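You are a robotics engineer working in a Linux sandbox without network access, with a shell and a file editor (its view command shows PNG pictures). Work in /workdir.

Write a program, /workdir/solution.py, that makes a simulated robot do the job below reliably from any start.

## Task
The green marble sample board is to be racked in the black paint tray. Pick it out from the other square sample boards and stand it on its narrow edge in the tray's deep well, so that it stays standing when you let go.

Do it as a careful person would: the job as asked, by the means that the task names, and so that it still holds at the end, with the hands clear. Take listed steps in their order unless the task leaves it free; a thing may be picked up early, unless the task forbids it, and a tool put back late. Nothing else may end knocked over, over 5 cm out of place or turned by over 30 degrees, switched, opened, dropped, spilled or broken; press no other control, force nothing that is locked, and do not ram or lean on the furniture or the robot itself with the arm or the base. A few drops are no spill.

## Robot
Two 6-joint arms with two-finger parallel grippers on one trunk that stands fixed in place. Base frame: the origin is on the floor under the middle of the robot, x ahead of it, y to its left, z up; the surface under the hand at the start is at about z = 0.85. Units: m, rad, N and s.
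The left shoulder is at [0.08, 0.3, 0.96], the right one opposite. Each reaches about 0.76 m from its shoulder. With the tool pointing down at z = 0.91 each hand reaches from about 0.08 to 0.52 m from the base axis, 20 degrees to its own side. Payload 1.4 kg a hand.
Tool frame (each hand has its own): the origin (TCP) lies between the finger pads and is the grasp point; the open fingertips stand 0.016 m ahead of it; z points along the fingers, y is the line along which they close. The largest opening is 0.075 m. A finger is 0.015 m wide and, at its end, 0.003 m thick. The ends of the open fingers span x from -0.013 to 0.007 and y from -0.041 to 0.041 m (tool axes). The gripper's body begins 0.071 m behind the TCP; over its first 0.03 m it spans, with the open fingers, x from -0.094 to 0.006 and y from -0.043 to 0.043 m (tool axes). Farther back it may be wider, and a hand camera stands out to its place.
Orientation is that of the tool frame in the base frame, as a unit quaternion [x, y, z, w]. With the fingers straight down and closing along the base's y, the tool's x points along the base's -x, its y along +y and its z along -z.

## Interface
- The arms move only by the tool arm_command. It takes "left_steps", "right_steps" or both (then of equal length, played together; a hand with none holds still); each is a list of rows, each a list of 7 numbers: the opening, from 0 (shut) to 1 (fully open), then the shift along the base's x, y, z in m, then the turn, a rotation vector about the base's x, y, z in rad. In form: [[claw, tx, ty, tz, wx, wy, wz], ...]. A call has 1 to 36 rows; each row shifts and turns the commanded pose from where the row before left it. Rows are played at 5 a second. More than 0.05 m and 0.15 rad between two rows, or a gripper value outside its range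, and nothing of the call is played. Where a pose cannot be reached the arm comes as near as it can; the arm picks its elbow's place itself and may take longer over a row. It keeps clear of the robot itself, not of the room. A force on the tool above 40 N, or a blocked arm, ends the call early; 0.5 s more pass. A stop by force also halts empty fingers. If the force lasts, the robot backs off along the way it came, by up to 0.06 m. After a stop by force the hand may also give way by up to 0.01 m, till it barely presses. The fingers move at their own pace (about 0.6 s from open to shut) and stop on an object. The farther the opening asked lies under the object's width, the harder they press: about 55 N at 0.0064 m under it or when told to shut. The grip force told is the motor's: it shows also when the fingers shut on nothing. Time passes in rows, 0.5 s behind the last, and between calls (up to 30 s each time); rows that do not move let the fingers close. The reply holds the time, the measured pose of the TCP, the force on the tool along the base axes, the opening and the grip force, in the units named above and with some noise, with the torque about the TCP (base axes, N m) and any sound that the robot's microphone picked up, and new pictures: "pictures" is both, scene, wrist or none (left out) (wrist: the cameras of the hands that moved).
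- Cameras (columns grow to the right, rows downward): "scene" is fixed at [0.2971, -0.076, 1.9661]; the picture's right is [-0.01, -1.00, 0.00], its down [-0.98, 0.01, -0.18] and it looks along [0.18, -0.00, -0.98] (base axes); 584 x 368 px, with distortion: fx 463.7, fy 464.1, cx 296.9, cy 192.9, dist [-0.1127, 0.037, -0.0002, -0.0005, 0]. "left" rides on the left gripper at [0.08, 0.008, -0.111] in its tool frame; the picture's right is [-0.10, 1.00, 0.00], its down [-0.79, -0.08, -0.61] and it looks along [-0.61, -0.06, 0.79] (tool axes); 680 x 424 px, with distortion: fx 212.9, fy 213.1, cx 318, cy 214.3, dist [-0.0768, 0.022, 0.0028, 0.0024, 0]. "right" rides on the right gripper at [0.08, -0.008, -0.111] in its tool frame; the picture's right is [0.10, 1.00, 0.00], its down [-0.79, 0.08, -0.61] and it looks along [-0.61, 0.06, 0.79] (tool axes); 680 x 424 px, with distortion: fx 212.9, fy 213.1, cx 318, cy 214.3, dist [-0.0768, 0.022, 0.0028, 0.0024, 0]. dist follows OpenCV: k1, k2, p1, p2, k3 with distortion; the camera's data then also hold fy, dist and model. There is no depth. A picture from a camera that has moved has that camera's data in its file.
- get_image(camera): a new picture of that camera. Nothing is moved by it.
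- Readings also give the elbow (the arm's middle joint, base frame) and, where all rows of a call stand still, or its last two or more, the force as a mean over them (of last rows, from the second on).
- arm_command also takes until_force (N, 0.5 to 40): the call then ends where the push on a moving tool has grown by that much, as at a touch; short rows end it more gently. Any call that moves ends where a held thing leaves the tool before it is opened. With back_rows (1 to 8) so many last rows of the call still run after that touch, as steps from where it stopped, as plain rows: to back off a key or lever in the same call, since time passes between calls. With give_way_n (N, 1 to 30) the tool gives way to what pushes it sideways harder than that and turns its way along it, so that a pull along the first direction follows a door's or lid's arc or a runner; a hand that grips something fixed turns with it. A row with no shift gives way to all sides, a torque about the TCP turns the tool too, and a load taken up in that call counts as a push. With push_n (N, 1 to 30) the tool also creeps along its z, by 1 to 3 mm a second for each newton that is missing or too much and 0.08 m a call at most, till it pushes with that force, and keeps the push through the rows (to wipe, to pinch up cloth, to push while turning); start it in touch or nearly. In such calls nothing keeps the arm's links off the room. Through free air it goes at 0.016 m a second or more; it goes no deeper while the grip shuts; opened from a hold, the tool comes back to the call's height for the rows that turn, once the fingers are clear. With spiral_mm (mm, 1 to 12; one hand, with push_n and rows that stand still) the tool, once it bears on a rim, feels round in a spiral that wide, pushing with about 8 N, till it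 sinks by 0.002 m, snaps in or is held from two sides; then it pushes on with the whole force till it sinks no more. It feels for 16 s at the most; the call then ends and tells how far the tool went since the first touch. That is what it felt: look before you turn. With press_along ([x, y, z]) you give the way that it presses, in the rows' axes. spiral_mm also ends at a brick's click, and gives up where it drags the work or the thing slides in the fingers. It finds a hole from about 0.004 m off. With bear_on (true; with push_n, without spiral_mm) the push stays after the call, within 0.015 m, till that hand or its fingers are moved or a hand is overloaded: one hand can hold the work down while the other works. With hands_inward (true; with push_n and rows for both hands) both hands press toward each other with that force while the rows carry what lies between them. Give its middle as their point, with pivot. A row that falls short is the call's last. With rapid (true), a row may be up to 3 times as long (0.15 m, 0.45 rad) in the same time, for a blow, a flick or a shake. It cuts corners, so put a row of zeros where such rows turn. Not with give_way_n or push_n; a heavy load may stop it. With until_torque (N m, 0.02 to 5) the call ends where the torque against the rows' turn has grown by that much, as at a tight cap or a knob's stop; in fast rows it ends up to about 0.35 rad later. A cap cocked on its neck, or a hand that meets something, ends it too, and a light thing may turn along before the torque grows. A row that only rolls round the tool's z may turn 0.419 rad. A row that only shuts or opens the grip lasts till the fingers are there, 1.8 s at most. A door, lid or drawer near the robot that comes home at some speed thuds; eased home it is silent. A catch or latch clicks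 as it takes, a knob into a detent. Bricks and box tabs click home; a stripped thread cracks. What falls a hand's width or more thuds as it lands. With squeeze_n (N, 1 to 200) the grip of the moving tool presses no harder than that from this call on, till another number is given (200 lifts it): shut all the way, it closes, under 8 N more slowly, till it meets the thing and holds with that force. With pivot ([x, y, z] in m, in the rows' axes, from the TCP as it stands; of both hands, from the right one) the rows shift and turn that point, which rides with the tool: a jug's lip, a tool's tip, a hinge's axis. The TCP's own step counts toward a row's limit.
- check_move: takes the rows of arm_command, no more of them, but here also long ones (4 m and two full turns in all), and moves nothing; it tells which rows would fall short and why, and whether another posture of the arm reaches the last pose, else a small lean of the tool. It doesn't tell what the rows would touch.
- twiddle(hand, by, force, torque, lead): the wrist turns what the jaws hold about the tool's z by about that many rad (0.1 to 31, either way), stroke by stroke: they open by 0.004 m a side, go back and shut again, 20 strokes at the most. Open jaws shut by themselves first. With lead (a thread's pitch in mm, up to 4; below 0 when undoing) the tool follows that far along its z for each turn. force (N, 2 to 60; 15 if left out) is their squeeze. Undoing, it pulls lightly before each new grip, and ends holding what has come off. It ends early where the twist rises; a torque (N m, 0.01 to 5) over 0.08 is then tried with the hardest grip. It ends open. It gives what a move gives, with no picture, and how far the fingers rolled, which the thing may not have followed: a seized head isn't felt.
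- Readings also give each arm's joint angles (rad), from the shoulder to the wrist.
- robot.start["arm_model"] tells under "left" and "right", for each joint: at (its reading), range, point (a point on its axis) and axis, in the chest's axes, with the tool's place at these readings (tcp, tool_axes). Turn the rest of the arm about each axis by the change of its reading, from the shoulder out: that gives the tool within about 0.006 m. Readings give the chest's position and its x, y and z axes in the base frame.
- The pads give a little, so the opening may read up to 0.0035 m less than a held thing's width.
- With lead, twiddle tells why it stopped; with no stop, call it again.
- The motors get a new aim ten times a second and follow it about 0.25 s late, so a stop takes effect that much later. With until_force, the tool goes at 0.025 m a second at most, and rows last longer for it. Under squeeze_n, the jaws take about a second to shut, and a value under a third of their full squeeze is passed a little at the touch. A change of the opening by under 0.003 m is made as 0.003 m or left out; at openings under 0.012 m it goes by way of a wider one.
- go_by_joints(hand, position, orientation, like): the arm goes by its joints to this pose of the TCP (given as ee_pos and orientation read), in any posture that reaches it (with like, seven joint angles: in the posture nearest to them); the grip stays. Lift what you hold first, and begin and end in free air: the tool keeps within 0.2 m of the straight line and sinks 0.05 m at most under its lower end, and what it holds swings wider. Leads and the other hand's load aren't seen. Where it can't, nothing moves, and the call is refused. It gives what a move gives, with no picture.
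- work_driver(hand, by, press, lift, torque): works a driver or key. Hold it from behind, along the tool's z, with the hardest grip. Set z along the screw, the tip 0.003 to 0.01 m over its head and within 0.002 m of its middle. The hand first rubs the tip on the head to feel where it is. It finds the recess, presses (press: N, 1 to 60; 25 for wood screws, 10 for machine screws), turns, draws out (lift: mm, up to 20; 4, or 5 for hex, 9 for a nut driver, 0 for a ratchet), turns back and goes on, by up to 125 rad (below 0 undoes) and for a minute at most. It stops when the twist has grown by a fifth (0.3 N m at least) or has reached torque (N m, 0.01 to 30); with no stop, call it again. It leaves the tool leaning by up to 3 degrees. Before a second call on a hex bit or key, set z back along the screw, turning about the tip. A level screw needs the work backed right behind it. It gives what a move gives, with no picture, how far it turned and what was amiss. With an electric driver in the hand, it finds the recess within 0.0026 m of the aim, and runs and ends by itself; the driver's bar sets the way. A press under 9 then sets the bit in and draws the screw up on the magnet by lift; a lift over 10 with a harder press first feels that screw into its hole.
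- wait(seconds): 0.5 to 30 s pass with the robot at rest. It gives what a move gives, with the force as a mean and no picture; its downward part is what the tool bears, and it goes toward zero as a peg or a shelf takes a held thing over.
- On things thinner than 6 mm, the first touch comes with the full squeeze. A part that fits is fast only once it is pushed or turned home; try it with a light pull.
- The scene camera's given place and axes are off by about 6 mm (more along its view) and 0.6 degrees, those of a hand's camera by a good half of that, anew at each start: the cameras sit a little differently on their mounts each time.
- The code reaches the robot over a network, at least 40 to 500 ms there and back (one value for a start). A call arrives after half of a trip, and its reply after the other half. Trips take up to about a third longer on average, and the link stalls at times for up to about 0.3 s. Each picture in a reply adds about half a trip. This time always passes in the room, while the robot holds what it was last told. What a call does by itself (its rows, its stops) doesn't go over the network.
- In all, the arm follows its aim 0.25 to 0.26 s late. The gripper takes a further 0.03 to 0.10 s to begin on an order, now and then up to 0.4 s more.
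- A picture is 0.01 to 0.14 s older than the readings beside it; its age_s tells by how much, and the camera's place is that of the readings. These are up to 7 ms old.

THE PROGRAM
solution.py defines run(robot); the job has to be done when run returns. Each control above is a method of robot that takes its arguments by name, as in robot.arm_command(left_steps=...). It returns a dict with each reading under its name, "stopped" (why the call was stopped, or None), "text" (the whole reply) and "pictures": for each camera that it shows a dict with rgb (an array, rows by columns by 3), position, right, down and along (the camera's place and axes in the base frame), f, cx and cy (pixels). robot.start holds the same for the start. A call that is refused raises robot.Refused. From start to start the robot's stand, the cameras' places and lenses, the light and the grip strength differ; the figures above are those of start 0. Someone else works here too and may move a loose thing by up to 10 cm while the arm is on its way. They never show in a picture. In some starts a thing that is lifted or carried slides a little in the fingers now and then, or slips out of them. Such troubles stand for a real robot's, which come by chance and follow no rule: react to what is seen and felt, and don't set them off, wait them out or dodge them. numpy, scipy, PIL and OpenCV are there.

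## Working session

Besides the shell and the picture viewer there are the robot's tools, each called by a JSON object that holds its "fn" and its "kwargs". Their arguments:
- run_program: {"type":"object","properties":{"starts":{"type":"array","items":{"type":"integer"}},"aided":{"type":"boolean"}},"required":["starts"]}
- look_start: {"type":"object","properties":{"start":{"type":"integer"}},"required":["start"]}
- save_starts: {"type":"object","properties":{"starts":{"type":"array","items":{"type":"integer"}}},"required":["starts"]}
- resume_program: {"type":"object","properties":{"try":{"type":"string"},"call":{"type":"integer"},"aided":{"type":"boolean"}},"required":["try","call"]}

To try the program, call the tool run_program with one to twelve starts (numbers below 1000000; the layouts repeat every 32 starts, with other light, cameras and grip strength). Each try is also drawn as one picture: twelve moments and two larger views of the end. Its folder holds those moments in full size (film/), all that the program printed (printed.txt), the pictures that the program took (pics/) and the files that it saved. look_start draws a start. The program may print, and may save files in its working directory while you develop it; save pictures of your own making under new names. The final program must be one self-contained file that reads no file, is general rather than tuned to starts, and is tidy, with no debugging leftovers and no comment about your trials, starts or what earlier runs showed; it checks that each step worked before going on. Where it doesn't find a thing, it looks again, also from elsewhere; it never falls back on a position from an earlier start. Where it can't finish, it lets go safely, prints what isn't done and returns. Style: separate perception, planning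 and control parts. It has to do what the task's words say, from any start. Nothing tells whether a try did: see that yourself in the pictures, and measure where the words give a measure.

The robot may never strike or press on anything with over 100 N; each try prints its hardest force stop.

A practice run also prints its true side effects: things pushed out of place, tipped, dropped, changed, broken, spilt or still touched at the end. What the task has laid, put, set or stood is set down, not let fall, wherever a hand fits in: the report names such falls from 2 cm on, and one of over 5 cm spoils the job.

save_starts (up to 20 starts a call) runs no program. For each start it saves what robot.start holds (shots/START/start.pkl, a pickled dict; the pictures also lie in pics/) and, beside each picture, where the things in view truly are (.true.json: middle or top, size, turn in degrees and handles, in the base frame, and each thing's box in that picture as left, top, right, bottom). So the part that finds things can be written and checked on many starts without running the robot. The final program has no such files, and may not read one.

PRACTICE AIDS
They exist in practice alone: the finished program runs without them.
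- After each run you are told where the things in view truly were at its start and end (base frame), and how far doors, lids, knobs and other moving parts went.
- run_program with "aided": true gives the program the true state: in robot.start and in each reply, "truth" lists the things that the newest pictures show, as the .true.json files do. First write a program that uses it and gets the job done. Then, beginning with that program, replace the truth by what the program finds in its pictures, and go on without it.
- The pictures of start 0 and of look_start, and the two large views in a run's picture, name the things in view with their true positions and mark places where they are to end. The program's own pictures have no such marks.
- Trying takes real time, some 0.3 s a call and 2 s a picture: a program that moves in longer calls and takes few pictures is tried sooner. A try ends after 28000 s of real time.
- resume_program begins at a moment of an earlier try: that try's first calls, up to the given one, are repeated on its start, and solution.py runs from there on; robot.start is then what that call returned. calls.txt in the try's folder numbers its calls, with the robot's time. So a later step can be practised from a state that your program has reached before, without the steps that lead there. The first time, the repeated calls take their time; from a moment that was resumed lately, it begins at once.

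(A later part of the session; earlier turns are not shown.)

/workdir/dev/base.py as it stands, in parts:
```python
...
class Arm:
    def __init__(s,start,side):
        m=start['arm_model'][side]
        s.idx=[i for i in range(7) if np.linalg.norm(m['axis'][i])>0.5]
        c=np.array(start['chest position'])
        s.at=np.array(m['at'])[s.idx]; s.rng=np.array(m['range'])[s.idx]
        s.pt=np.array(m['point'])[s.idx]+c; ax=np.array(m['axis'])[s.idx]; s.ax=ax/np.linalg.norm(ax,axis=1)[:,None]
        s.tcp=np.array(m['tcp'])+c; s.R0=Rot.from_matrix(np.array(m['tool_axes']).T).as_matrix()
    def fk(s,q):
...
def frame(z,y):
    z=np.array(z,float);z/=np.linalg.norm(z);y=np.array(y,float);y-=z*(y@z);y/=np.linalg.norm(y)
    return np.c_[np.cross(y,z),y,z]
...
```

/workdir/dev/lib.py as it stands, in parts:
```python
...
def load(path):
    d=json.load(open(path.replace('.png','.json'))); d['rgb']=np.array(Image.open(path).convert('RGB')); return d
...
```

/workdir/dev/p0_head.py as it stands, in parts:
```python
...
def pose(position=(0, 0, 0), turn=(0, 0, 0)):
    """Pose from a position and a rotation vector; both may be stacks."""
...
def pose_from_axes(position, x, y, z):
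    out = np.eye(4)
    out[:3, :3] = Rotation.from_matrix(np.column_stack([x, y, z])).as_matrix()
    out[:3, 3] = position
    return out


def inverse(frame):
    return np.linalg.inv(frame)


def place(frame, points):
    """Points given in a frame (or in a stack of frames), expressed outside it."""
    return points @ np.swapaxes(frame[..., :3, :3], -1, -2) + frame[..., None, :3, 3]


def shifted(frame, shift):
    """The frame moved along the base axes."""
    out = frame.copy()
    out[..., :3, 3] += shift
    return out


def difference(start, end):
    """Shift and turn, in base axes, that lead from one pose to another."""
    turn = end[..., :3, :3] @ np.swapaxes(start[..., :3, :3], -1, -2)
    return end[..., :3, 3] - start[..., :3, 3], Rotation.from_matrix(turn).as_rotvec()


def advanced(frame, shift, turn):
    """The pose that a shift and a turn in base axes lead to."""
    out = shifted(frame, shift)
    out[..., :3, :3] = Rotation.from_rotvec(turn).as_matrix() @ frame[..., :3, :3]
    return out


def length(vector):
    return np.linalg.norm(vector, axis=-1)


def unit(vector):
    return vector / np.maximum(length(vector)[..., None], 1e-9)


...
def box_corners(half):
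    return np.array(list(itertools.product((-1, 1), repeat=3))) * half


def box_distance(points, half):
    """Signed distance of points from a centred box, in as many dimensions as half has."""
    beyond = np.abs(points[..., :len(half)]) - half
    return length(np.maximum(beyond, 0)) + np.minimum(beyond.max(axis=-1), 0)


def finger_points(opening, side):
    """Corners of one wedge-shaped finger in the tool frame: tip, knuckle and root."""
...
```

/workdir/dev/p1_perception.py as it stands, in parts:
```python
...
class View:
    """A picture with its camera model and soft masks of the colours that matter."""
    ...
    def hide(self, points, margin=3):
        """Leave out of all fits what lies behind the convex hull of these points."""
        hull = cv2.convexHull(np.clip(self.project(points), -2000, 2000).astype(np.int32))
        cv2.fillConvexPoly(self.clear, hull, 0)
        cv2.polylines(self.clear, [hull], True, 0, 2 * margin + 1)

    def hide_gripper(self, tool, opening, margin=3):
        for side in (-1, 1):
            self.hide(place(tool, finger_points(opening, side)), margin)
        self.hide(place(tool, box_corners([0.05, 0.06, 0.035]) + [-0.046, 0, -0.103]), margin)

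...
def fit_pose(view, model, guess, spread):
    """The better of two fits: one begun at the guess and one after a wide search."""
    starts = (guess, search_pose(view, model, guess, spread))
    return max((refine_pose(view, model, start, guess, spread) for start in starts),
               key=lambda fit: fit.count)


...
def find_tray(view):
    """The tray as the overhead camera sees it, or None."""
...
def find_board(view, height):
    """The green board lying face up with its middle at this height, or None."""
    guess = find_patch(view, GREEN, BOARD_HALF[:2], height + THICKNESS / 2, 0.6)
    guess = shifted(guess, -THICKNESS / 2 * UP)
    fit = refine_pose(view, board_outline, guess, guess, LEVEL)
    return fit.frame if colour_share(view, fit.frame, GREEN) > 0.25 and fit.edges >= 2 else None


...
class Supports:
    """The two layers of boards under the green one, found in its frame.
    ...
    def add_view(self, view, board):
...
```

View /workdir/runs/006_start4/film.png

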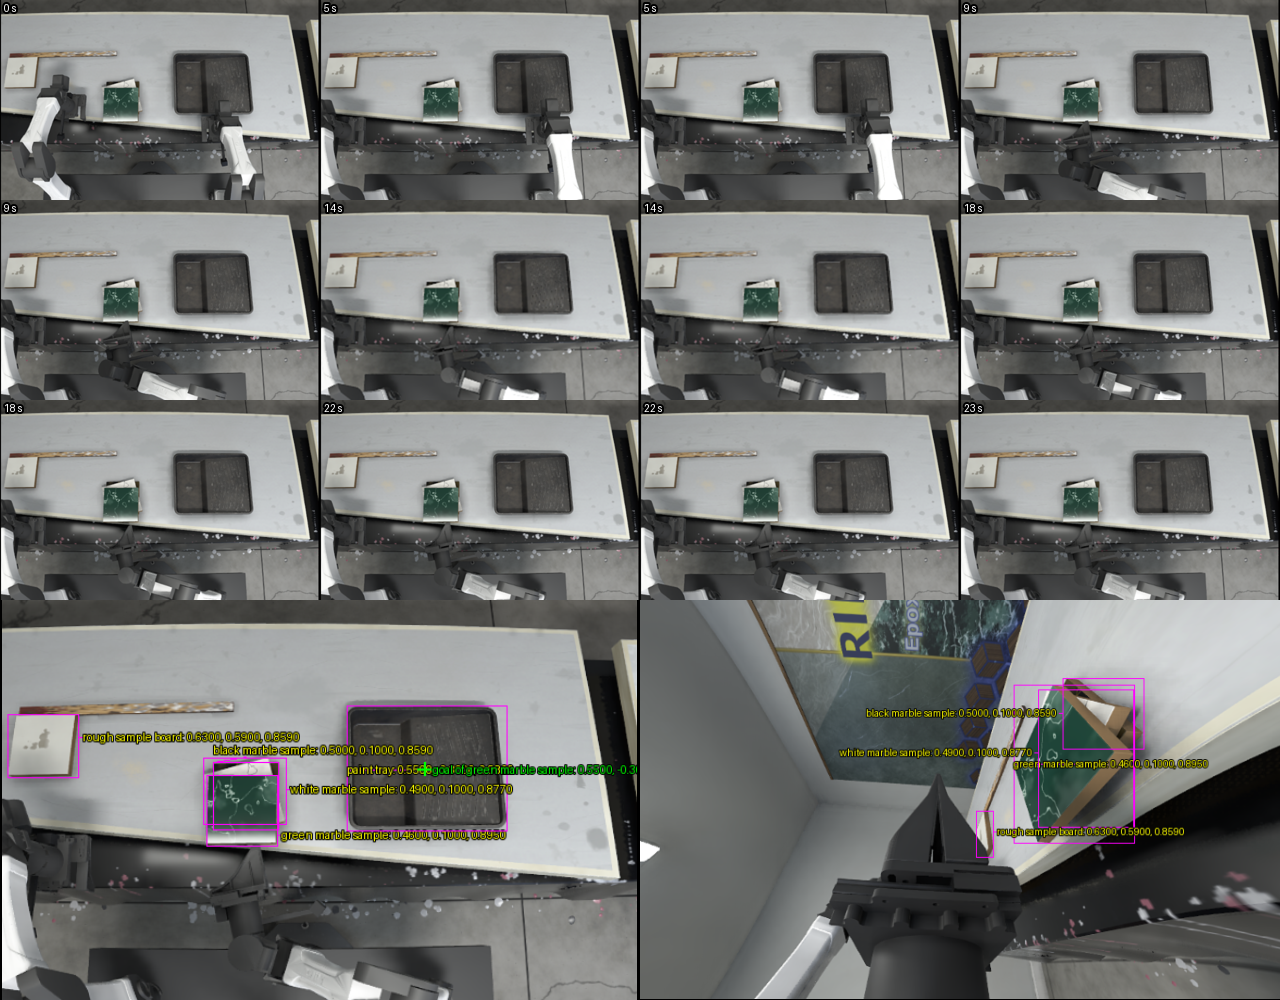

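```bash
cd /workdir/dev; cat > p2_planning.py <<'EOF'
# ======================================================================================
# Planning
# ======================================================================================

PICK_OPENING = 0.054
UNDER_GAP = 0.012
LEAST_DEPTH = 0.014
LEAST_EASE = 0.04


class Kinematics:
    """One arm's joints, from the model that the robot gives at the start."""

    def __init__(self, start, side):
        model = start["arm_model"][side]
        chest = pose_from_axes(start["chest position"], *start["chest axes"])
        used = length(np.array(model["axis"])) > 0.5
        self.axes = unit(np.array(model["axis"])[used]) @ chest[:3, :3].T
        self.points = place(chest, np.array(model["point"])[used])
        self.home = np.array(model["at"])[used]
        self.low, self.high = np.array(model["range"])[used].T
        self.tool = chest @ pose_from_axes(model["tcp"], *model["tool_axes"])
        self.shoulder = self.points[1]

    def forward(self, joints):
        """Tool poses, joint places and joint axes for a stack of joint angles."""
        frames = np.tile(np.eye(4), (len(joints), 1, 1))
        points, axes = [], []
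        for angle, point, axis in zip((joints - self.home).T, self.points, self.axes):
            points.append(frames[:, :3, :3] @ point + frames[:, :3, 3])
            axes.append(frames[:, :3, :3] @ axis)
            turn = pose(turn=angle[:, None] * axis)
            frames = frames @ shifted(turn, point - turn[:, :3, :3] @ point)
        return frames @ self.tool, np.stack(points, axis=1), np.stack(axes, axis=1)

    def solve(self, tools, reserve=0.0):
        """Joint angles that come nearest to a stack of tool poses, and what they miss by."""
        joints = np.tile(self.home, (len(tools), 1))
        for _ in range(20):
            reached, points, axes = self.forward(joints)
            shift, turn = difference(reached, tools)
            error = np.hstack([shift, 0.2 * turn])
            slopes = np.dstack([np.cross(axes, reached[:, None, :3, 3] - points), 0.2 * axes])
            step = np.linalg.solve(slopes @ slopes.swapaxes(1, 2) + 1e-4 * np.eye(len(self.home)),
                                   slopes @ error[..., None])[..., 0]
            step /= np.maximum(np.abs(step).max(axis=1, keepdims=True) / 0.4, 1)
            joints = np.clip(joints + step, self.low + reserve, self.high - reserve)
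        return joints, length(error)

    def ease(self, tools):
        """The room that the arm has left at these poses, in rad; below 0 out of reach.

        It counts the joints' limits and the wrist's height over the robot's chest plate."""
        joints, miss = self.solve(tools.reshape(-1, 4, 4))
        limits = np.minimum(joints - self.low, self.high - joints).min(axis=1)
        wrist = self.forward(joints)[1][:, 3] - self.shoulder
        plate = 5 * np.maximum(wrist[:, 0] - 0.12, wrist[:, 2] + 0.055)
        return (np.minimum(limits, plate) - 20 * miss).reshape(tools.shape[:-2])


class Bench:
    """Where the table top, the tray, the green board and the boards under it are."""

    def __init__(self, table, tray, board, others=()):
        self.table, self.tray, self.board, self.others = table, tray, board, list(others)

    def aligned(self, known, seen):
        """All of it moved together, so that a known pose falls on the one now seen."""
        drift = seen @ inverse(known)
        return Bench(drift @ self.table, drift @ self.tray, drift @ self.board,
                     [drift @ other for other in self.others])

    def clearance(self, points, with_board=False):
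        """For each set of points, the least distance from the things on the bench."""
        gaps = [place(inverse(self.table), points)[..., 2],
                box_distance(place(inverse(self.tray), points), np.append(TRAY_HALF, TRAY_HEIGHT))]
        for board in self.others + [self.board] * with_board:
            gaps.append(box_distance(place(inverse(board), points), BOARD_HALF))
        return np.min(gaps, axis=(0, -1))


def hand_skin(opening):
    """Points on the fingers, the gripper's body and its camera, in the tool frame."""
    parts = [box_corners([0.05, 0.046, 0.035]) + [-0.044, 0, -0.106],
             box_corners([0.022, 0.03, 0.022]) + [0.08, 0, -0.111]]
    for side in (-1, 1):
        finger = finger_points(opening, side)
        parts += [finger] + [finger[2:4] + share * (finger[4:6] - finger[2:4])[::1]
                             for share in (0.15, 0.35, 0.65)]
    return np.vstack(parts)


def board_skin(grasp):
    """Points on the rim of the held board, in the tool frame."""
    steps = np.linspace(-1, 1, 5)
    rim = [(x, y, z) for x in steps for y in steps for z in (-1, 1) if max(abs(x), abs(y)) == 1]
    return place(inverse(grasp), np.array(rim) * BOARD_HALF)


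def combinations(*choices):
    """Every combination of the choices, as one array for each of them."""
    return np.array(list(itertools.product(*choices))).T


def about(axis, angle):
    return pose(turn=np.asarray(angle)[..., None] * np.eye(3)[axis])


def pinched(grasp):
    """A grasp (the tool in the board's frame) once the fingers lie flat on the faces."""
    ahead, across = unit(grasp[:3, 2] * [1, 1, 0]), np.sign(grasp[2, 1]) * UP
    return pose_from_axes(grasp[:3, 3] * [1, 1, 0], np.cross(across, ahead), across, ahead)


def grip_depth(grasp):
    """How far the fingertips reach in from the board's rim."""
    return -box_distance(place(grasp, np.array([[-0.003, 0, FINGERTIP]]))[0], BOARD_HALF[:2])


class Pick:
    """A way to take the board: the grasp, its depth, and the way out from the edge."""

    def __init__(self, grasp, depth, outward):
        self.grasp, self.depth, self.outward = grasp, depth, outward

    def short_by(self, gap):
        """The tool in the board's frame with the fingertips this far before the edge."""
        return shifted(self.grasp, (self.depth + gap)[..., None] * self.outward)


def all_picks():
    """Pinches with one finger under an edge; the last axis runs from deep to shallow."""
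    depths = np.arange(0.044, LEAST_DEPTH - 1e-6, -0.003)
    edge, roll, offset, yaw, pitch, depth = combinations(
        np.arange(4) * np.pi / 2, (0, np.pi), np.linspace(-0.054, 0.054, 9),
        np.radians([-40, -30, -20, -10, 0, 10, 20, 30, 40]), np.radians([10, 14, 19]), depths)
    level = pose_from_axes([0, 0, 0], [0, -1, 0], [0, 0, -1], [1, 0, 0])
    lower_tip = np.column_stack([depth - HALF_SIDE, offset, 0 * depth - THICKNESS / 2 - UNDER_GAP])
    back = np.column_stack([0.003 + 0 * roll, -np.cos(roll) * PICK_OPENING / 2, 0 * roll - FINGERTIP])
    grasp = (about(2, edge) @ pose(lower_tip) @ about(2, yaw) @ about(1, pitch) @ level
             @ about(2, roll) @ pose(back))
    outward = -about(2, edge)[:, :3, 0]
    shape = (-1, len(depths))
    return Pick(grasp.reshape(*shape, 4, 4), depth.reshape(shape), outward.reshape(*shape, 3))


def plan_pick(arm, bench, near=None):
    """The deepest pinch that is clear, in easy reach and fit for racking, or None.

    With `near`, a grasp, pinches that are like it are preferred."""
    picks = all_picks()
    gaps = bench.clearance(place(bench.board @ picks.grasp, hand_skin(PICK_OPENING)))
    clear = np.logical_and.accumulate(gaps[:, ::-1] > 0.001, axis=1).sum(axis=1)
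    index = np.flatnonzero(clear), -clear[clear > 0]
    picks = Pick(picks.grasp[index], picks.depth[index], picks.outward[index])
    if not len(picks.depth):
        return None
    ease = arm.ease(bench.board @ np.array([picks.grasp, picks.short_by(0.035)])).min(axis=0)
    score = picks.depth / 0.01 + 6 * np.minimum(ease, 0.25) - 3 * np.abs(picks.grasp[:, 2, 2])
    if near is not None:
        shift, turn = difference(picks.grasp, near)
        score -= length(shift) / 0.03 + length(turn) / 0.3
    reachable = np.flatnonzero(ease > LEAST_EASE)
    shortlist = reachable[np.argsort(-score[reachable])[:120]]
    if not len(shortlist):
        return None
    _, merit = best_racking(arm, bench, np.array([pinched(picks.grasp[k]) for k in shortlist]))
    if not np.isfinite(merit.max()):
        return None
    best = shortlist[np.argmax(score[shortlist] + merit)]
    return Pick(picks.grasp[best], picks.depth[best], picks.outward[best])


def best_racking(arm, bench, grasps):
    """For each grasp, the best upright pose of the board in the tray's frame, and its merit."""
    along, yaw, face, edge = combinations((-0.022, 0, 0.022), (-0.2, 0, 0.2), (-np.pi / 2, np.pi / 2),
                                          np.arange(4) * np.pi / 2)
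    middle = np.column_stack([along, WELL_MIDDLE + 0 * along, WELL_FLOOR + HALF_SIDE + 0 * along])
    stands = pose(middle) @ about(2, yaw) @ about(0, face) @ about(2, edge)
    tools = bench.tray @ stands @ grasps[:, None]
    from_above = (tools[..., 2, 2] < -0.3) & (tools[..., 2, 0] < 0.2)
    ease = np.full(from_above.shape, -1.0)
    usable = from_above & (bench.clearance(place(tools, hand_skin(FULL_OPENING))) > 0.01)
    if usable.any():
        ease[usable] = arm.ease(np.array([tools[usable], shifted(tools[usable], 0.04 * UP)])).min(axis=0)
    lean = np.arccos(np.clip(-tools[..., 2, 2], -1, 1))
    merit = 8 * np.minimum(ease, 0.22) - 3 * np.maximum(lean - 0.55, 0) - 2 * np.abs(yaw) - 10 * np.abs(along)
    merit[ease < LEAST_EASE] = -np.inf
    return stands[np.argmax(merit, axis=1)], merit.max(axis=1)


def plan_hover(arm, bench, stand, grasp):
    """The tool's pose with the board over the well, leaning as little as the reach allows."""
    lean = np.radians([0, 7, -7, 14, -14, 21, -21, 28, -28])
    foot = HALF_SIDE * (np.cos(lean) + np.abs(np.sin(lean)) - 1)
    boards = shifted(stand @ about(2, lean), (TRAY_HEIGHT + 0.03 + foot)[:, None] * UP)
    tools = bench.tray @ boards @ grasp
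    return tools[np.argmax(np.minimum(arm.ease(tools), 0.16) - 0.1 * np.abs(lean))]


def plan_look(arm, bench, pick):
    """A pose above and before a pinch, from which the hand's camera sees the whole board."""
    before = bench.board @ pick.short_by(0.035)
    sideways = unit(np.cross(UP, before[:3, 2]))
    looks = np.array([advanced(before, rise * UP, dip * sideways)
                      for rise in (0.08, 0.1) for dip in (0.15, 0.3, 0)])
    return looks[np.argmax(np.minimum(arm.ease(looks), 0.15) - 0.005 * np.arange(len(looks)))]


def plan_route(arm, bench, start, end, skin, with_board):
    """Waypoints along which the joints move evenly, bowed upward as far as it takes."""
    first, last = arm.solve(np.array([start, end]))[0]
    count = int(np.abs(last - first).max() / 0.1) + 3
    share = np.arange(1, count)[:, None] / count
    direct = arm.forward(first + share * (last - first))[0]
    needed = min(0.04, bench.clearance(place(np.array([start, end]), skin), with_board).min())
    best = (-np.inf, None)
    for bow in (0, 0.02, 0.04, 0.07, 0.11):
        bowed = shifted(direct, bow * np.sqrt(np.sin(np.pi * share)) * UP)
        route = arm.forward(arm.solve(bowed, reserve=0.1)[0])[0]
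        gap = bench.clearance(place(route, skin), with_board).min()
        if gap > best[0]:
            best = (gap, route)
        if gap >= needed:
            break
    return [*best[1], end]
EOF
sed -i 's/\[::1\]$//' p2_planning.py
cat > t_plan.py <<'EOF'
from lib import *
def true_bench(s):
    th={t['name'].split()[0]:t for t in json.load(open(f'../shots/{s}/pics/000_scene.true.json'))['things']}
    f=lambda n:pose(th[n]['centre'],np.radians(th[n]['yaw']+90)*UP)
    tray=f('paint');tray[2,3]=TABLE_Z
    return Bench(pose([0,0,TABLE_Z]),tray,f('green'),[f('white'),f('black')])
def desc(T): 
    z=T[:3,2]; return f"p{T[:3,3]} yaw{np.degrees(np.arctan2(z[1],z[0])):.0f} pitch{np.degrees(np.arcsin(-z[2])):.0f} y{T[:3,1].round(1)}"
if __name__=='__main__':
  for s in range(7):
    st=pickle.load(open(f'../shots/{s}/start.pkl','rb'));arm=Kinematics(st,'right');b=true_bench(s)
    t0=time.time();p0=plan_pick(arm,Bench(b.table,b.tray,b.board));t1=time.time()
    p=plan_pick(arm,b);t2=time.time()
    print(s,b.board[:3,3],'t',round(t1-t0,1),round(t2-t1,1))
    print('  nominal',desc(p0.grasp),p0.depth.round(3))
    print('  pick',desc(p.grasp),p.depth.round(3),'ease',arm.ease(b.board@np.array([p.grasp,p.short_by(0.035)])))
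    g=pinched(p.grasp);stand,m=best_racking(arm,b,g[None]);T=b.tray@stand[0]@g
    H=plan_hover(arm,b,stand[0],g)
    print('  place',stand[0][:3,3],desc(T),arm.ease(T).round(2),m,' hover',desc(H),arm.ease(H).round(2))
    L=plan_look(arm,b,p0);print('  look',desc(L),arm.ease(L).round(2))
EOF
python3 t_plan.py
```

```text
0 [0.51  0.1   0.895] t 0.7 0.7
  nominal p[-0.061 -0.037  0.009] yaw60 pitch14 y[0.1 0.2 1. ] 0.044
  pick p[-0.061 -0.037  0.009] yaw60 pitch14 y[0.1 0.2 1. ] 0.044 ease [0.627 0.599]
  place [0.    0.096 0.079] p[ 0.539 -0.204  0.966] yaw0 pitch60 y[0. 1. 0.] 0.68 [1.76]  hover p[ 0.539 -0.204  1.061] yaw0 pitch60 y[0. 1. 0.] 0.16
  look p[ 0.449 -0.016  0.984] yaw60 pitch23 y[0.2 0.3 0.9] 0.8
1 [0.41  0.2   0.895] t 0.6 0.8
  nominal p[-0.037 -0.021  0.009] yaw30 pitch14 y[-0.2 -0.1 -1. ] 0.044
  pick p[-0.061 -0.037  0.009] yaw60 pitch14 y[0.1 0.2 1. ] 0.044 ease [0.305 0.29 ]
  place [0.    0.096 0.079] p[ 0.439 -0.104  0.966] yaw0 pitch60 y[0. 1. 0.] 0.72 [1.76]  hover p[ 0.439 -0.104  1.061] yaw0 pitch60 y[0. 1. 0.] 0.31
  look p[0.294 0.179 0.984] yaw30 pitch23 y[-0.3 -0.2 -0.9] 0.75
2 [0.46  0.25  0.895] t 0.6 0.8
  nominal p[-0.037 -0.061  0.009] yaw30 pitch14 y[-0.2 -0.1 -1. ] 0.044
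  pick p[-0.061 -0.037  0.009] yaw60 pitch14 y[0.1 0.2 1. ] 0.044 ease [0.532 0.517]
  place [0.    0.096 0.079] p[ 0.489 -0.054  0.966] yaw0 pitch60 y[0. 1. 0.] 0.57 [1.76]  hover p[ 0.485 -0.054  1.062] yaw0 pitch53 y[0. 1. 0.] 0.33
  look p[0.344 0.189 0.984] yaw30 pitch23 y[-0.3 -0.2 -0.9] 0.84
3 [0.46  0.15  0.895] t 0.6 0.8
  nominal p[-0.061 -0.037  0.009] yaw60 pitch14 y[0.1 0.2 1. ] 0.044
  pick p[-0.061 -0.037  0.009] yaw60 pitch14 y[0.1 0.2 1. ] 0.044 ease [0.509 0.474]
  place [0.    0.096 0.079] p[ 0.489 -0.154  0.966] yaw0 pitch60 y[0. 1. 0.] 0.72 [1.76]  hover p[ 0.489 -0.154  1.061] yaw0 pitch60 y[0. 1. 0.] 0.3
  look p[0.399 0.034 0.984] yaw60 pitch23 y[0.2 0.3 0.9] 0.7
4 [0.46  0.1   0.895] t 0.6 0.7
  nominal p[-0.061 -0.037  0.009] yaw60 pitch14 y[0.1 0.2 1. ] 0.044
  pick p[-0.061 -0.037  0.009] yaw60 pitch14 y[0.1 0.2 1. ] 0.044 ease [0.486 0.455]
  place [0.    0.096 0.079] p[ 0.489 -0.204  0.966] yaw0 pitch60 y[0. 1. 0.] 0.76 [1.76]  hover p[ 0.489 -0.204  1.061] yaw0 pitch60 y[0. 1. 0.] 0.35
  look p[ 0.399 -0.016  0.984] yaw60 pitch23 y[0.2 0.3 0.9] 0.77
5 [0.41  0.1   0.895] t 0.6 0.7
  nominal p[-0.038 -0.046  0.009] yaw20 pitch14 y[-0.2 -0.1 -1. ] 0.044
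  pick p[-0.061 -0.037  0.009] yaw60 pitch14 y[0.1 0.2 1. ] 0.044 ease [0.292 0.303]
  place [0.    0.096 0.079] p[ 0.439 -0.204  0.966] yaw0 pitch60 y[0. 1. 0.] 0.81 [1.76]  hover p[ 0.439 -0.204  1.061] yaw0 pitch60 y[0. 1. 0.] 0.42
  look p[0.293 0.054 0.984] yaw20 pitch23 y[-0.4 -0.1 -0.9] 0.64
6 [0.41  0.15  0.895] t 0.6 0.9
  nominal p[-0.038 -0.06   0.009] yaw20 pitch14 y[-0.2 -0.1 -1. ] 0.044
  pick p[-0.061 -0.037  0.009] yaw60 pitch14 y[0.1 0.2 1. ] 0.044 ease [0.289 0.295]
  place [0.    0.096 0.079] p[ 0.439 -0.154  0.966] yaw0 pitch60 y[0. 1. 0.] 0.77 [1.76]  hover p[ 0.439 -0.154  1.061] yaw0 pitch60 y[0. 1. 0.] 0.38
  look p[0.293 0.09  0.984] yaw20 pitch23 y[-0.4 -0.1 -0.9] 0.62
```

```bash
cd /workdir/dev; cat > t_plan2.py <<'EOF'
from t_plan import *
P=all_picks()
for s in range(7):
    st=pickle.load(open(f'../shots/{s}/start.pkl','rb'));arm=Kinematics(st,'right');b=true_bench(s)
    edge, roll, offset, yaw, pitch = combinations(np.arange(4), (0, 1), np.linspace(-0.054, 0.054, 9),[-40, -30, -20, -10, 0, 10, 20, 30, 40], [10, 14, 19])
    gaps = b.clearance(place(b.board @ P.grasp, hand_skin(PICK_OPENING)))
    clear = np.logical_and.accumulate(gaps[:, ::-1] > 0.001, axis=1).sum(axis=1)
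    print(s,b.board[:3,3])
    for pi in (10,14,19):
      out=[]
      for ya in (10,20,30,40):
        k=np.flatnonzero((edge==0)&(roll==0)&(abs(offset+0.054)<1e-3)&(yaw==ya)&(pitch==pi))[0]
        if clear[k]==0: out.append(f'{ya}: blocked {gaps[k,-1]:.3f}');continue
        p=Pick(P.grasp[k,-clear[k]],P.depth[k,-clear[k]],P.outward[k,-clear[k]])
        e=arm.ease(b.board@np.array([p.grasp,p.short_by(0.035)]))
        out.append(f'{ya}: d{p.depth:.3f} e{e.round(2)} m{best_racking(arm,b,pinched(p.grasp)[None])[1][0]:.1f}')
      print('  ',pi,' | '.join(out))
EOF
python3 t_plan2.py
```

```text
0 [0.51  0.1   0.895]
   10 10: blocked -0.002 | 20: blocked -0.002 | 30: blocked -0.002 | 40: blocked -0.002
   14 10: d0.038 e[0.32 0.34] m-inf | 20: d0.038 e[0.3  0.32] m1.0 | 30: d0.038 e[0.3 0.3] m1.8 | 40: d0.035 e[0.32 0.29] m1.3
   19 10: d0.038 e[0.43 0.46] m-inf | 20: d0.038 e[0.41 0.43] m1.1 | 30: d0.038 e[0.4 0.4] m1.8 | 40: d0.035 e[0.39 0.39] m1.3
1 [0.41  0.2   0.895]
   10 10: blocked -0.002 | 20: blocked -0.002 | 30: blocked -0.002 | 40: blocked -0.002
   14 10: d0.038 e[0.38 0.36] m-0.2 | 20: d0.038 e[0.34 0.37] m1.8 | 30: d0.038 e[0.31 0.33] m1.8 | 40: d0.035 e[0.3  0.31] m1.3
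   19 10: d0.038 e[0.49 0.43] m-0.1 | 20: d0.038 e[0.45 0.48] m1.8 | 30: d0.038 e[0.42 0.44] m1.8 | 40: d0.035 e[0.4  0.42] m1.3
2 [0.46  0.25  0.895]
   10 10: blocked -0.002 | 20: blocked -0.002 | 30: blocked -0.002 | 40: blocked -0.002
   14 10: d0.038 e[0.36 0.4 ] m-inf | 20: d0.038 e[0.33 0.35] m0.3 | 30: d0.038 e[0.3  0.32] m1.8 | 40: d0.035 e[0.29 0.3 ] m1.3
   19 10: d0.038 e[0.47 0.49] m-inf | 20: d0.038 e[0.44 0.46] m0.4 | 30: d0.038 e[0.41 0.43] m1.8 | 40: d0.035 e[0.4  0.41] m1.3
3 [0.46  0.15  0.895]
   10 10: blocked -0.002 | 20: blocked -0.002 | 30: blocked -0.002 | 40: blocked -0.002
   14 10: d0.038 e[0.34 0.38] m-inf | 20: d0.038 e[0.32 0.34] m1.6 | 30: d0.038 e[0.3  0.31] m1.8 | 40: d0.035 e[0.29 0.3 ] m1.3
   19 10: d0.038 e[0.46 0.49] m-inf | 20: d0.038 e[0.43 0.45] m1.7 | 30: d0.038 e[0.41 0.42] m1.8 | 40: d0.035 e[0.39 0.4 ] m1.3
4 [0.46  0.1   0.895]
   10 10: blocked -0.002 | 20: blocked -0.002 | 30: blocked -0.002 | 40: blocked -0.002
   14 10: d0.038 e[0.34 0.37] m-inf | 20: d0.038 e[0.31 0.33] m1.8 | 30: d0.038 e[0.3  0.31] m1.8 | 40: d0.035 e[0.29 0.29] m1.3
   19 10: d0.038 e[0.45 0.49] m-inf | 20: d0.038 e[0.42 0.44] m1.8 | 30: d0.038 e[0.4  0.42] m1.8 | 40: d0.035 e[0.39 0.4 ] m1.3
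5 [0.41  0.1   0.895]
   10 10: blocked -0.002 | 20: blocked -0.002 | 30: blocked -0.002 | 40: blocked -0.002
   14 10: d0.038 e[0.36 0.39] m0.9 | 20: d0.038 e[0.32 0.36] m1.8 | 30: d0.038 e[0.3  0.32] m1.8 | 40: d0.035 e[0.29 0.3 ] m1.3
   19 10: d0.038 e[0.47 0.46] m1.0 | 20: d0.038 e[0.43 0.47] m1.8 | 30: d0.038 e[0.41 0.43] m1.8 | 40: d0.035 e[0.4  0.41] m1.3
6 [0.41  0.15  0.895]
   10 10: blocked -0.002 | 20: blocked -0.002 | 30: blocked -0.002 | 40: blocked -0.002
   14 10: d0.038 e[0.37 0.38] m0.6 | 20: d0.038 e[0.33 0.36] m1.8 | 30: d0.038 e[0.31 0.33] m1.8 | 40: d0.035 e[0.3  0.31] m1.3
   19 10: d0.038 e[0.48 0.44] m0.7 | 20: d0.038 e[0.44 0.48] m1.8 | 30: d0.038 e[0.42 0.44] m1.8 | 40: d0.035 e[0.4  0.41] m1.3
```

```bash
cd /workdir/dev; python3 - <<'EOF'
import re
s=open('p2_planning.py').read()
s=s.replace('''    parts = [box_corners([0.05, 0.046, 0.035]) + [-0.044, 0, -0.106],
             box_corners([0.022, 0.03, 0.022]) + [0.08, 0, -0.111]]''','''    parts = [box_corners([0.05, 0.046, 0.02]) + [-0.044, 0, -0.091],
             box_corners([0.035, 0.035, 0.025]) + [-0.044, 0, -0.17],
             box_corners([0.022, 0.03, 0.022]) + [0.08, 0, -0.111]]''')
s=s.replace('"""Points on the fingers, the gripper\'s body and its camera, in the tool frame."""','"""Points on the gripper\'s body, its wrist, camera and fingers, in the tool frame."""')
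s=s.replace('np.linspace(-0.054, 0.054, 9)','np.linspace(-0.048, 0.048, 9)').replace('np.radians([10, 14, 19])','np.radians([13, 18, 24])')
s=s.replace('''    ease = arm.ease(bench.board @ np.array([picks.grasp, picks.short_by(0.035)])).min(axis=0)
    score = picks.depth / 0.01 + 6 * np.minimum(ease, 0.25) - 3 * np.abs(picks.grasp[:, 2, 2])
''','''    tools = bench.board @ np.array([picks.grasp, picks.short_by(0), picks.short_by(STAND_OFF)])
    ease = arm.ease(tools).min(axis=0)
    room = Bench(pose(), bench.tray, bench.board).clearance(place(tools, skin)).min(axis=0)
    score = (picks.depth / 0.01 + 6 * np.minimum(ease, 0.25) + np.minimum(room, 0.03) / 0.015
             - 5 * np.abs(picks.grasp[:, 2, 2]))
''')
s=s.replace('''    gaps = bench.clearance(place(bench.board @ picks.grasp, hand_skin(PICK_OPENING)))
    clear = np.logical_and.accumulate(gaps[:, ::-1] > 0.001, axis=1).sum(axis=1)''','''    skin = hand_skin(PICK_OPENING)
    gaps = bench.clearance(place(bench.board @ picks.grasp, skin))
    clear = np.logical_and.accumulate(gaps[:, ::-1] > 0, axis=1).sum(axis=1)''')
s=s.replace("reachable = np.flatnonzero(ease > LEAST_EASE)","reachable = np.flatnonzero((ease > LEAST_EASE) & (room > 0.008))")
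s=s.replace("short_by(0.035)","short_by(STAND_OFF)").replace("LEAST_DEPTH = 0.014","STAND_OFF = 0.04\nLEAST_DEPTH = 0.014")
open('p2_planning.py','w').write(s)
EOF
python3 t_plan.py
```

```text
0 [0.51  0.1   0.895] t 1.0 0.9
  nominal p[-0.038 -0.031  0.009] yaw30 pitch13 y[-0.2 -0.1 -1. ] 0.044
  pick p[-0.047 -0.055  0.009] yaw30 pitch13 y[-0.2 -0.1 -1. ] 0.035 ease [0.281 0.277]
  place [0.    0.096 0.079] p[ 0.545 -0.204  0.976] yaw-0 pitch60 y[ 0.  1. -0.] 0.62 [1.76]  hover p[ 0.539 -0.204  1.072] yaw-0 pitch53 y[ 0.  1. -0.] 0.42
  look p[0.388 0.069 0.984] yaw30 pitch22 y[-0.3 -0.2 -0.9] 0.72
1 [0.41  0.2   0.895] t 0.9 1.0
  nominal p[-0.039 -0.054  0.009] yaw20 pitch13 y[-0.2 -0.1 -1. ] 0.044
  pick p[-0.045 -0.054  0.009] yaw20 pitch13 y[-0.2 -0.1 -1. ] 0.038 ease [0.312 0.343]
  place [0.    0.096 0.079] p[ 0.446 -0.104  0.974] yaw-0 pitch70 y[ 0.  1. -0.] 0.42 [1.76]  hover p[ 0.441 -0.104  1.071] yaw-0 pitch63 y[ 0.  1. -0.] 0.16
  look p[0.287 0.146 0.984] yaw20 pitch22 y[-0.3 -0.1 -0.9] 0.58
2 [0.46  0.25  0.895] t 0.8 1.0
  nominal p[-0.038 -0.055  0.009] yaw30 pitch13 y[-0.2 -0.1 -1. ] 0.044
  pick p[-0.047 -0.055  0.009] yaw30 pitch13 y[-0.2 -0.1 -1. ] 0.035 ease [0.283 0.295]
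  place [0.    0.096 0.079] p[ 0.495 -0.054  0.976] yaw-0 pitch60 y[ 0.  1. -0.] 0.51 [1.76]  hover p[ 0.489 -0.054  1.072] yaw-0 pitch53 y[ 0.  1. -0.] 0.24
  look p[0.338 0.195 0.984] yaw30 pitch22 y[-0.3 -0.2 -0.9] 0.82
3 [0.46  0.15  0.895] t 0.8 0.9
  nominal p[-0.038 -0.055  0.009] yaw30 pitch13 y[-0.2 -0.1 -1. ] 0.044
  pick p[-0.045 -0.054  0.009] yaw20 pitch13 y[-0.2 -0.1 -1. ] 0.038 ease [0.294 0.315]
  place [-0.022  0.096  0.079] p[ 0.474 -0.154  0.974] yaw-0 pitch70 y[ 0.  1. -0.] 0.44 [1.54]  hover p[ 0.469 -0.154  1.071] yaw-0 pitch63 y[ 0.  1. -0.] 0.19
  look p[0.338 0.095 0.984] yaw30 pitch22 y[-0.3 -0.2 -0.9] 0.8
4 [0.46  0.1   0.895] t 0.9 0.8
  nominal p[-0.038 -0.055  0.009] yaw30 pitch13 y[-0.2 -0.1 -1. ] 0.044
  pick p[-0.045 -0.054  0.009] yaw20 pitch13 y[-0.2 -0.1 -1. ] 0.038 ease [0.289 0.309]
  place [0.    0.096 0.079] p[ 0.496 -0.204  0.974] yaw-0 pitch70 y[ 0.  1. -0.] 0.43 [1.76]  hover p[ 0.491 -0.204  1.071] yaw-0 pitch63 y[ 0.  1. -0.] 0.19
  look p[0.338 0.045 0.984] yaw30 pitch22 y[-0.3 -0.2 -0.9] 0.77
5 [0.41  0.1   0.895] t 0.9 1.1
  nominal p[-0.039 -0.054  0.009] yaw20 pitch13 y[-0.2 -0.1 -1. ] 0.044
  pick p[-0.045 -0.054  0.009] yaw20 pitch13 y[-0.2 -0.1 -1. ] 0.038 ease [0.301 0.333]
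  place [0.    0.096 0.079] p[ 0.446 -0.204  0.974] yaw-0 pitch70 y[ 0.  1. -0.] 0.52 [1.76]  hover p[ 0.441 -0.204  1.071] yaw-0 pitch63 y[ 0.  1. -0.] 0.29
  look p[0.287 0.046 0.984] yaw20 pitch22 y[-0.3 -0.1 -0.9] 0.62
6 [0.41  0.15  0.895] t 0.9 1.0
  nominal p[-0.039 -0.054  0.009] yaw20 pitch13 y[-0.2 -0.1 -1. ] 0.044
  pick p[-0.045 -0.054  0.009] yaw20 pitch13 y[-0.2 -0.1 -1. ] 0.038 ease [0.308 0.339]
  place [0.    0.096 0.079] p[ 0.446 -0.154  0.974] yaw-0 pitch70 y[ 0.  1. -0.] 0.48 [1.76]  hover p[ 0.441 -0.154  1.071] yaw-0 pitch63 y[ 0.  1. -0.] 0.25
  look p[0.287 0.096 0.984] yaw20 pitch22 y[-0.3 -0.1 -0.9] 0.6
```

```bash
cd /workdir/dev; cat >> p1_perception.py <<'EOF'


ROUGHLY = np.array([0.02, 0.02, 0.015, 0.06, 0.06, 0.06])
CLOSELY = np.array([0.006, 0.006, 0.005, 0.025, 0.025, 0.025])
IN_HAND = np.array([0.012, 0.012, 0.003, 0.02, 0.02, 0.12])


def locate(view, model, guess, spreads, least_share):
    """The pose of a thing near a guess, searched for ever more widely; None if not seen."""
    fits = []
    for spread in spreads:
        fit = fit_pose(view, model, guess, spread)
        if fit.edges >= 3 and fit.share >= least_share:
            fits.append(fit)
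            if fit.share > 0.85:
                break
    return max(fits, key=lambda fit: fit.count).frame if fits else None
EOF
cat > p3_control.py <<'EOF'
# ======================================================================================
# Control
# ======================================================================================

ATTEMPTS = 4


class Setback(Exception):
    """A step has not worked."""


class Link:
    """The robot and its latest reply."""

    def __init__(self, robot):
        self.robot, self.reading = robot, robot.start

    def play(self, side, rows):
        """Play rows of one hand; False where the arm could not reach them all."""
        for first in range(0, len(rows), 36):
            try:
                self.reading = self.robot.arm_command(**{side + "_steps": rows[first:first + 36]})
            except self.robot.Refused as refusal:
                raise Setback(f"a move was refused ({refusal})") from refusal
            if self.reading["stopped"]:
                raise Setback(f"a move was stopped ({self.reading['stopped']})")
            if any("out of reach" in key for key in self.reading):
                return False
        return True

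    def view(self, camera):
        return View(self.robot.get_image(camera=camera)["pictures"][camera])


class Hand:
    """One hand.  Its moves are reckoned from the measured pose, which takes up the arm's sag."""

    def __init__(self, link, side):
        self.link, self.side = link, side
        self.arm = Kinematics(link.reading, side)
        self.claw = 1.0

    @property
    def pose(self):
        turn = Rotation.from_quat(self.link.reading[self.side + "_orientation"]).as_rotvec()
        return pose(self.link.reading[self.side + "_ee_pos"], turn)

    @property
    def opening(self):
        return self.link.reading[self.side + "_gripper_width"]

    def is_at(self, target, reach, angle):
        shift, turn = difference(self.pose, target)
        return length(shift) < reach and length(turn) < angle

    def follow(self, waypoints, pace=0.025):
        """Move through the waypoints with at most `pace` metres in a row."""
        rows = []
        for start, end in zip([self.pose, *waypoints], waypoints):
            shift, turn = difference(start, end)
            count = int(max(length(shift), length(turn) / 5) / pace) + 1
            rows += [[self.claw, *(shift / count).tolist(), *(turn / count).tolist()]] * count
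        return self.link.play(self.side, rows)

    def settle(self, target, pace=0.01, moves=3):
        """Move to a pose and make good what the joints' friction leaves over."""
        for _ in range(moves):
            if self.is_at(target, 0.0015, 0.012) or not self.follow([target], pace):
                return

    def set_opening(self, *openings):
        claws = [opening / FULL_OPENING for opening in openings]
        self.claw = claws[-1]
        self.link.play(self.side, [[claw, 0, 0, 0, 0, 0, 0] for claw in claws])

    def view(self):
        return self.link.view(self.side)


class Job:
    """The steps of the job, each checked before the next begins."""

    def __init__(self, robot):
        self.link = Link(robot)
        self.hands = [Hand(self.link, side) for side in ("left", "right")]
        self.hand = None
        self.overhead = None
        self.bench = None
        self.grasp = None

    # Looking

    def overhead_view(self):
        view = self.link.view("scene")
        for hand in self.hands:
            view.hide(place(hand.pose, hand_skin(hand.opening)), 4)
        return view

    def survey(self):
        view = self.overhead_view()
        tray, board = find_tray(view), find_board(view, TABLE_Z + 2.5 * THICKNESS)
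        if tray is None or board is None:
            raise Setback("the tray was not found" if tray is None else "the green board was not found")
        self.overhead = Bench(pose(TABLE_Z * UP), tray, board)

    def see_board(self, spreads, supports=None):
        view = self.hand.view()
        view.hide_gripper(self.hand.pose, self.hand.opening)
        board = locate(view, board_outline, self.bench.board, spreads, 0.45)
        if board is None:
            raise Setback("the hand's camera did not find the green board")
        self.bench = self.bench.aligned(self.bench.board, board)
        if supports:
            supports.add_view(view, board)
            self.bench.others = [board @ frame for frame in supports.frames]

    def see_grasp(self):
        """Check that the board is held and update how; gives the view with both hidden."""
        if self.hand.opening < THICKNESS / 2:
            raise Setback("the board is not in the fingers")
        view, tool = self.hand.view(), self.hand.pose
        board = locate(view, board_outline, tool @ inverse(self.grasp), (IN_HAND, 2 * IN_HAND), 0.5)
        if board is None:
            raise Setback("the board was not seen in the fingers")
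        self.grasp = inverse(board) @ tool
        view.hide_gripper(tool, self.hand.opening)
        view.hide(place(board, box_corners(BOARD_HALF)))
        return view

    def see_tray(self, spreads):
        tray = locate(self.see_grasp(), tray_outline, self.bench.tray, spreads, 0.6)
        if tray is None:
            raise Setback("the hand's camera did not find the tray")
        self.bench = self.bench.aligned(self.bench.tray, tray)

    # Moving

    def travel(self, target, bench):
        skin = hand_skin(self.hand.opening)
        if self.grasp is not None:
            skin = np.vstack([skin, board_skin(self.grasp)])
        for _ in range(3):
            route = plan_route(self.hand.arm, bench, self.hand.pose, target, skin, self.grasp is None)
            if self.hand.follow(route) or self.hand.is_at(target, 0.03, 0.15):
                return
        raise Setback("the arm could not reach its place")

    def steer(self, aim, look, reach, angle):
        """Move to where aim() says, look, and go on until the hand is seen to be there."""
        for _ in range(4):
            self.hand.settle(aim())
            look()
            if self.hand.is_at(aim(), reach, angle):
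                return
        if not self.hand.is_at(aim(), 2 * reach, 2 * angle):
            raise Setback("the hand could not be brought into line")

    # The steps

    def clear_view(self):
        for hand in self.hands:
            hand.follow([shifted(hand.pose, [-0.02, 0, 0.1])])

    def choose_hand(self):
        tray = self.overhead.tray[:3, 3]
        self.hand, idle = sorted(self.hands, key=lambda hand: length(hand.arm.shoulder - tray))
        aside = idle.arm.shoulder + [0.2, 0.12 * np.sign(idle.arm.shoulder[1]), 0.03]
        idle.follow([shifted(idle.pose, aside - idle.pose[:3, 3])], 0.04)

    def plan(self, bench, near=None):
        pick = plan_pick(self.hand.arm, bench, near)
        if pick is None:
            raise Setback("no edge of the green board can be gripped")
        return pick

    def approach(self):
        hand = self.hand
        hand.set_opening(PICK_OPENING)
        for _ in range(3):
            before = self.overhead.board
            pick = self.plan(self.overhead)
            self.travel(plan_look(hand.arm, self.overhead, pick), self.overhead)
            self.survey()
            if length(place(inverse(before), self.overhead.board[None, :3, 3])[0]) < 0.015:
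                break
        self.bench, supports = self.overhead, Supports()
        self.see_board([ROUGHLY, 1.5 * ROUGHLY], supports)
        pick = self.plan(self.bench, pick.grasp)
        hand.follow([shifted(self.bench.board @ pick.short_by(STAND_OFF), rise * UP) for rise in (0.06, 0.02)], 0.015)
        self.see_board([CLOSELY, ROUGHLY], supports)
        return self.plan(self.bench, pick.grasp)

    def grip(self, pick):
        hand = self.hand

        def look():
            self.see_board([CLOSELY, ROUGHLY])

        hand.follow([self.bench.board @ pick.short_by(0.025)], 0.01)
        look()
        self.steer(lambda: self.bench.board @ pick.short_by(0.008), look, 0.003, 0.03)
        hand.settle(self.bench.board @ pick.grasp, 0.006, moves=2)
        look()
        grasp = inverse(self.bench.board) @ hand.pose
        hand.set_opening(0, 0)
        if abs(hand.opening - THICKNESS) > 0.006:
            raise Setback("the fingers did not close on the board")
        self.grasp = pinched(grasp)

    def lift(self):
        hand = self.hand
        hand.follow([shifted(hand.pose, 0.11 * UP)], 0.015)
        self.see_grasp()

    def plan_stand(self, bench):
        stands, merit = best_racking(self.hand.arm, bench, self.grasp[None])
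        if not np.isfinite(merit[0]):
            raise Setback("the well is out of reach with this grip")
        return stands[0]

    def carry(self):
        hand = self.hand
        for _ in range(3):
            tray = find_tray(self.overhead_view())
            if tray is not None:
                self.overhead.tray = tray
            stand = self.plan_stand(self.overhead)
            hover = plan_hover(hand.arm, self.overhead, stand, self.grasp)
            if hand.is_at(hover, 0.04, 0.3):
                break
            self.travel(hover, self.overhead)
        self.bench = self.overhead
        self.see_tray([ROUGHLY, 1.5 * ROUGHLY])
        return stand

    def lower(self, stand):
        hand = self.hand

        def look():
            self.see_tray([CLOSELY, ROUGHLY])

        def above(height):
            return self.bench.tray @ shifted(stand, height * UP) @ self.grasp

        hand.follow([plan_hover(hand.arm, self.bench, stand, self.grasp), above(0.05)], 0.012)
        look()
        self.steer(lambda: above(0.015), look, 0.005, 0.025)
        hand.follow([above(-0.015)], 0.004)
        look()
        for _ in range(3):
            if self.foot_height() < 0.002:
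                return
            hand.follow([shifted(hand.pose, -(self.foot_height() + 0.006) * UP)], 0.004)
            look()
        raise Setback("the board does not come down on the well's floor")

    def foot_height(self):
        board = inverse(self.bench.tray) @ self.hand.pose @ inverse(self.grasp)
        return place(board, box_corners(BOARD_HALF))[:, 2].min() - WELL_FLOOR

    def release(self, stand):
        hand = self.hand
        self.bench.board = hand.pose @ inverse(self.grasp)
        away = plan_hover(hand.arm, self.bench, stand, self.grasp)
        hand.set_opening(*(THICKNESS + np.array([0.003, 0.003, 0.007, 0.007, 0.012, 0.012, 0.02, 0.035])), FULL_OPENING)
        self.grasp = None
        hand.follow([away], 0.012)
        self.see_board([CLOSELY, ROUGHLY])

    def attempt(self):
        self.survey()
        if self.hand is None:
            self.choose_hand()
        self.grip(self.approach())
        self.lift()
        stand = self.carry()
        self.lower(stand)
        self.release(stand)


def run(robot):
    job = Job(robot)
    try:
        job.clear_view()
        job.attempt()
    except Setback as setback:
        print("Not done:", setback)
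EOF
cat > devtail.py <<'EOF'


# ---- development harness ----
import sys as _sys, time as _time, traceback as _tb
np.set_printoptions(precision=4, suppress=True, linewidth=200)
_log = None
def L(*a): print(*a, file=_log); _log.flush()
def _d(T):
    if T is None: return 'None'
    return f"{np.round(T[:3,3]*1000).astype(int)}r{np.degrees(Rotation.from_matrix(T[:3,:3]).as_rotvec()).round(1)}"
class _Proxy:
    def __init__(s, r): s.r = r; s.start = r.start; s.Refused = r.Refused; s.last = {}; s.n = 0; s.truth(r.start)
    def truth(s, o):
        for t in o.get('truth', []) or []:
            v = (t['centre'], t['yaw'], t['tilt'], t['foot_top_z']); n = t['name'].split()[0]
            if s.last.get(n) != v: L('      T', n, *v)
            s.last[n] = v
    def __getattr__(s, name):
        f = getattr(s.r, name)
        def g(**k):
            o = f(**k); s.n += 1
            if name == 'arm_command':
                side = 'right' if 'right_steps' in k else 'left'
                rows = np.array(k[side + '_steps'])
                L(f"  #{s.n} t{o['time']} {side[0]} n{len(rows)} cmd{np.round(rows[:,1:4].sum(0)*1000).astype(int)}{np.degrees(rows[:,4:].sum(0)).round(1)} p{np.array(o[side+'_ee_pos'])} w{o[side+'_gripper_width']} F{o[side+'_wrist_force']}", o['stopped'] or '', *[x for x in o if 'reach' in x])
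            else: L(f"  #{s.n} {name} {k}")
            s.truth(o); return o
        return g
def _wrap(obj, name, after=None):
    f = getattr(obj, name) if not isinstance(obj, dict) else obj[name]
    def g(*a, **k):
        if after is None: L('==', name)
        r = f(*a, **k)
        if after: after(r, *a, **k)
        return r
    if isinstance(obj, dict): obj[name] = g
    else: setattr(obj, name, g)
_G = globals()
_wrap(_G, 'fit_pose', lambda r, v, m, g, s: L(f"    fit {m.__name__[:5]} s{s[0]} share{r.share:.2f} n{r.count} e{r.edges} moved{_d(inverse(g)@r.frame)}"))
_wrap(_G, 'find_tray', lambda r, *a: L('    scene tray', _d(r)))
_wrap(_G, 'plan_pick', lambda r, *a: L('    pick', r and (_d(r.grasp), r.depth)))
def _sb(r, j, *a):
    g = inverse(j.bench.board) @ j.hand.pose
    tips = place(g, np.array([[-0.003, s * j.hand.opening / 2, FINGERTIP] for s in (-1, 1)]))
    L('    board', _d(j.bench.board), 'tips', np.round(tips * 1000).astype(int).tolist(), 'sup', [_d(inverse(j.bench.board) @ o) for o in j.bench.others] if len(a) > 1 else '')
_wrap(Job, 'see_board', _sb)
_wrap(Job, 'see_grasp', lambda r, j: L('    grasp', _d(j.grasp), f'depth {grip_depth(j.grasp):.4f}', 'board', _d(j.hand.pose @ inverse(j.grasp))))
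def _st(r, j, *a):
    b = inverse(j.bench.tray) @ j.hand.pose @ inverse(j.grasp)
    L('    tray', _d(j.bench.tray), 'board in tray', np.round(b[:3, 3] * 1000).astype(int), 'tilts', np.degrees(np.arcsin(b[2, :3])).round(1), f'foot {j.foot_height():.4f}')
_wrap(Job, 'see_tray', _st)
for _n in _STEPS: _wrap(Job, _n)
_init = Setback.__init__
def _si(s, *a): L('!! setback', *a); _init(s, *a)
Setback.__init__ = _si
_run = run
def run(robot):
    global _log
    _log = open('log.txt', 'w')
    try: _run(_Proxy(robot))
    except Exception: L(_tb.format_exc()); print(_tb.format_exc()[-600:])
EOF
cat > build.py <<'EOF'
import sys,glob,os,re
d=os.path.dirname(os.path.abspath(__file__))
src='\n\n'.join(open(f).read().rstrip('\n')+'\n' for f in sorted(glob.glob(d+'/p[0-9]_*.py')))
if 'final' not in sys.argv:
    steps=re.findall(r'\n    def (\w+)',src.split('# The steps')[1].split('\ndef run')[0])
    src+='\n_STEPS=%r\n'%[s for s in steps if s not in('foot_height','plan','plan_stand')]+open(d+'/devtail.py').read()
    for a in sys.argv[1:]: src+='\n'+open(a).read()
open(d+'/../solution.py','w').write(src)
compile(src,'s','exec');print(len(src.splitlines()),'lines')
EOF
python3 build.py
```

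```text
1084 lines
```

{"fn": "run_program", "kwargs": {"starts": [4], "aided": true}}

```text
start 4: the program ran to its end; ended at 74 s after 37 calls; force stops 0; side effects: none; picture: runs/010_start4/film.png
truly, at the start (base frame, m): green marble sample middle [0.46, 0.1, 0.895], turned -90.0 degrees; paint tray middle [0.55, -0.3, 0.882], turned -90.0 degrees; white marble sample middle [0.49, 0.1, 0.877], turned -75.0 degrees; black marble sample middle [0.5, 0.1, 0.859], turned -90.0 degrees; long stirring stick middle [0.72, 0.4, 0.854], turned -90.0 degrees; rough sample board middle [0.63, 0.59, 0.859], turned -90.0 degrees
truly, at the end (base frame, m): green marble sample middle [0.545, -0.205, 0.929], turned 180.0 degrees; paint tray middle [0.55, -0.3, 0.882], turned -90.0 degrees; white marble sample middle [0.498, 0.102, 0.877], turned -71.0 degrees; black marble sample middle [0.5, 0.1, 0.859], turned -90.0 degrees; rough sample board middle [0.63, 0.59, 0.859], turned -90.0 degrees
```

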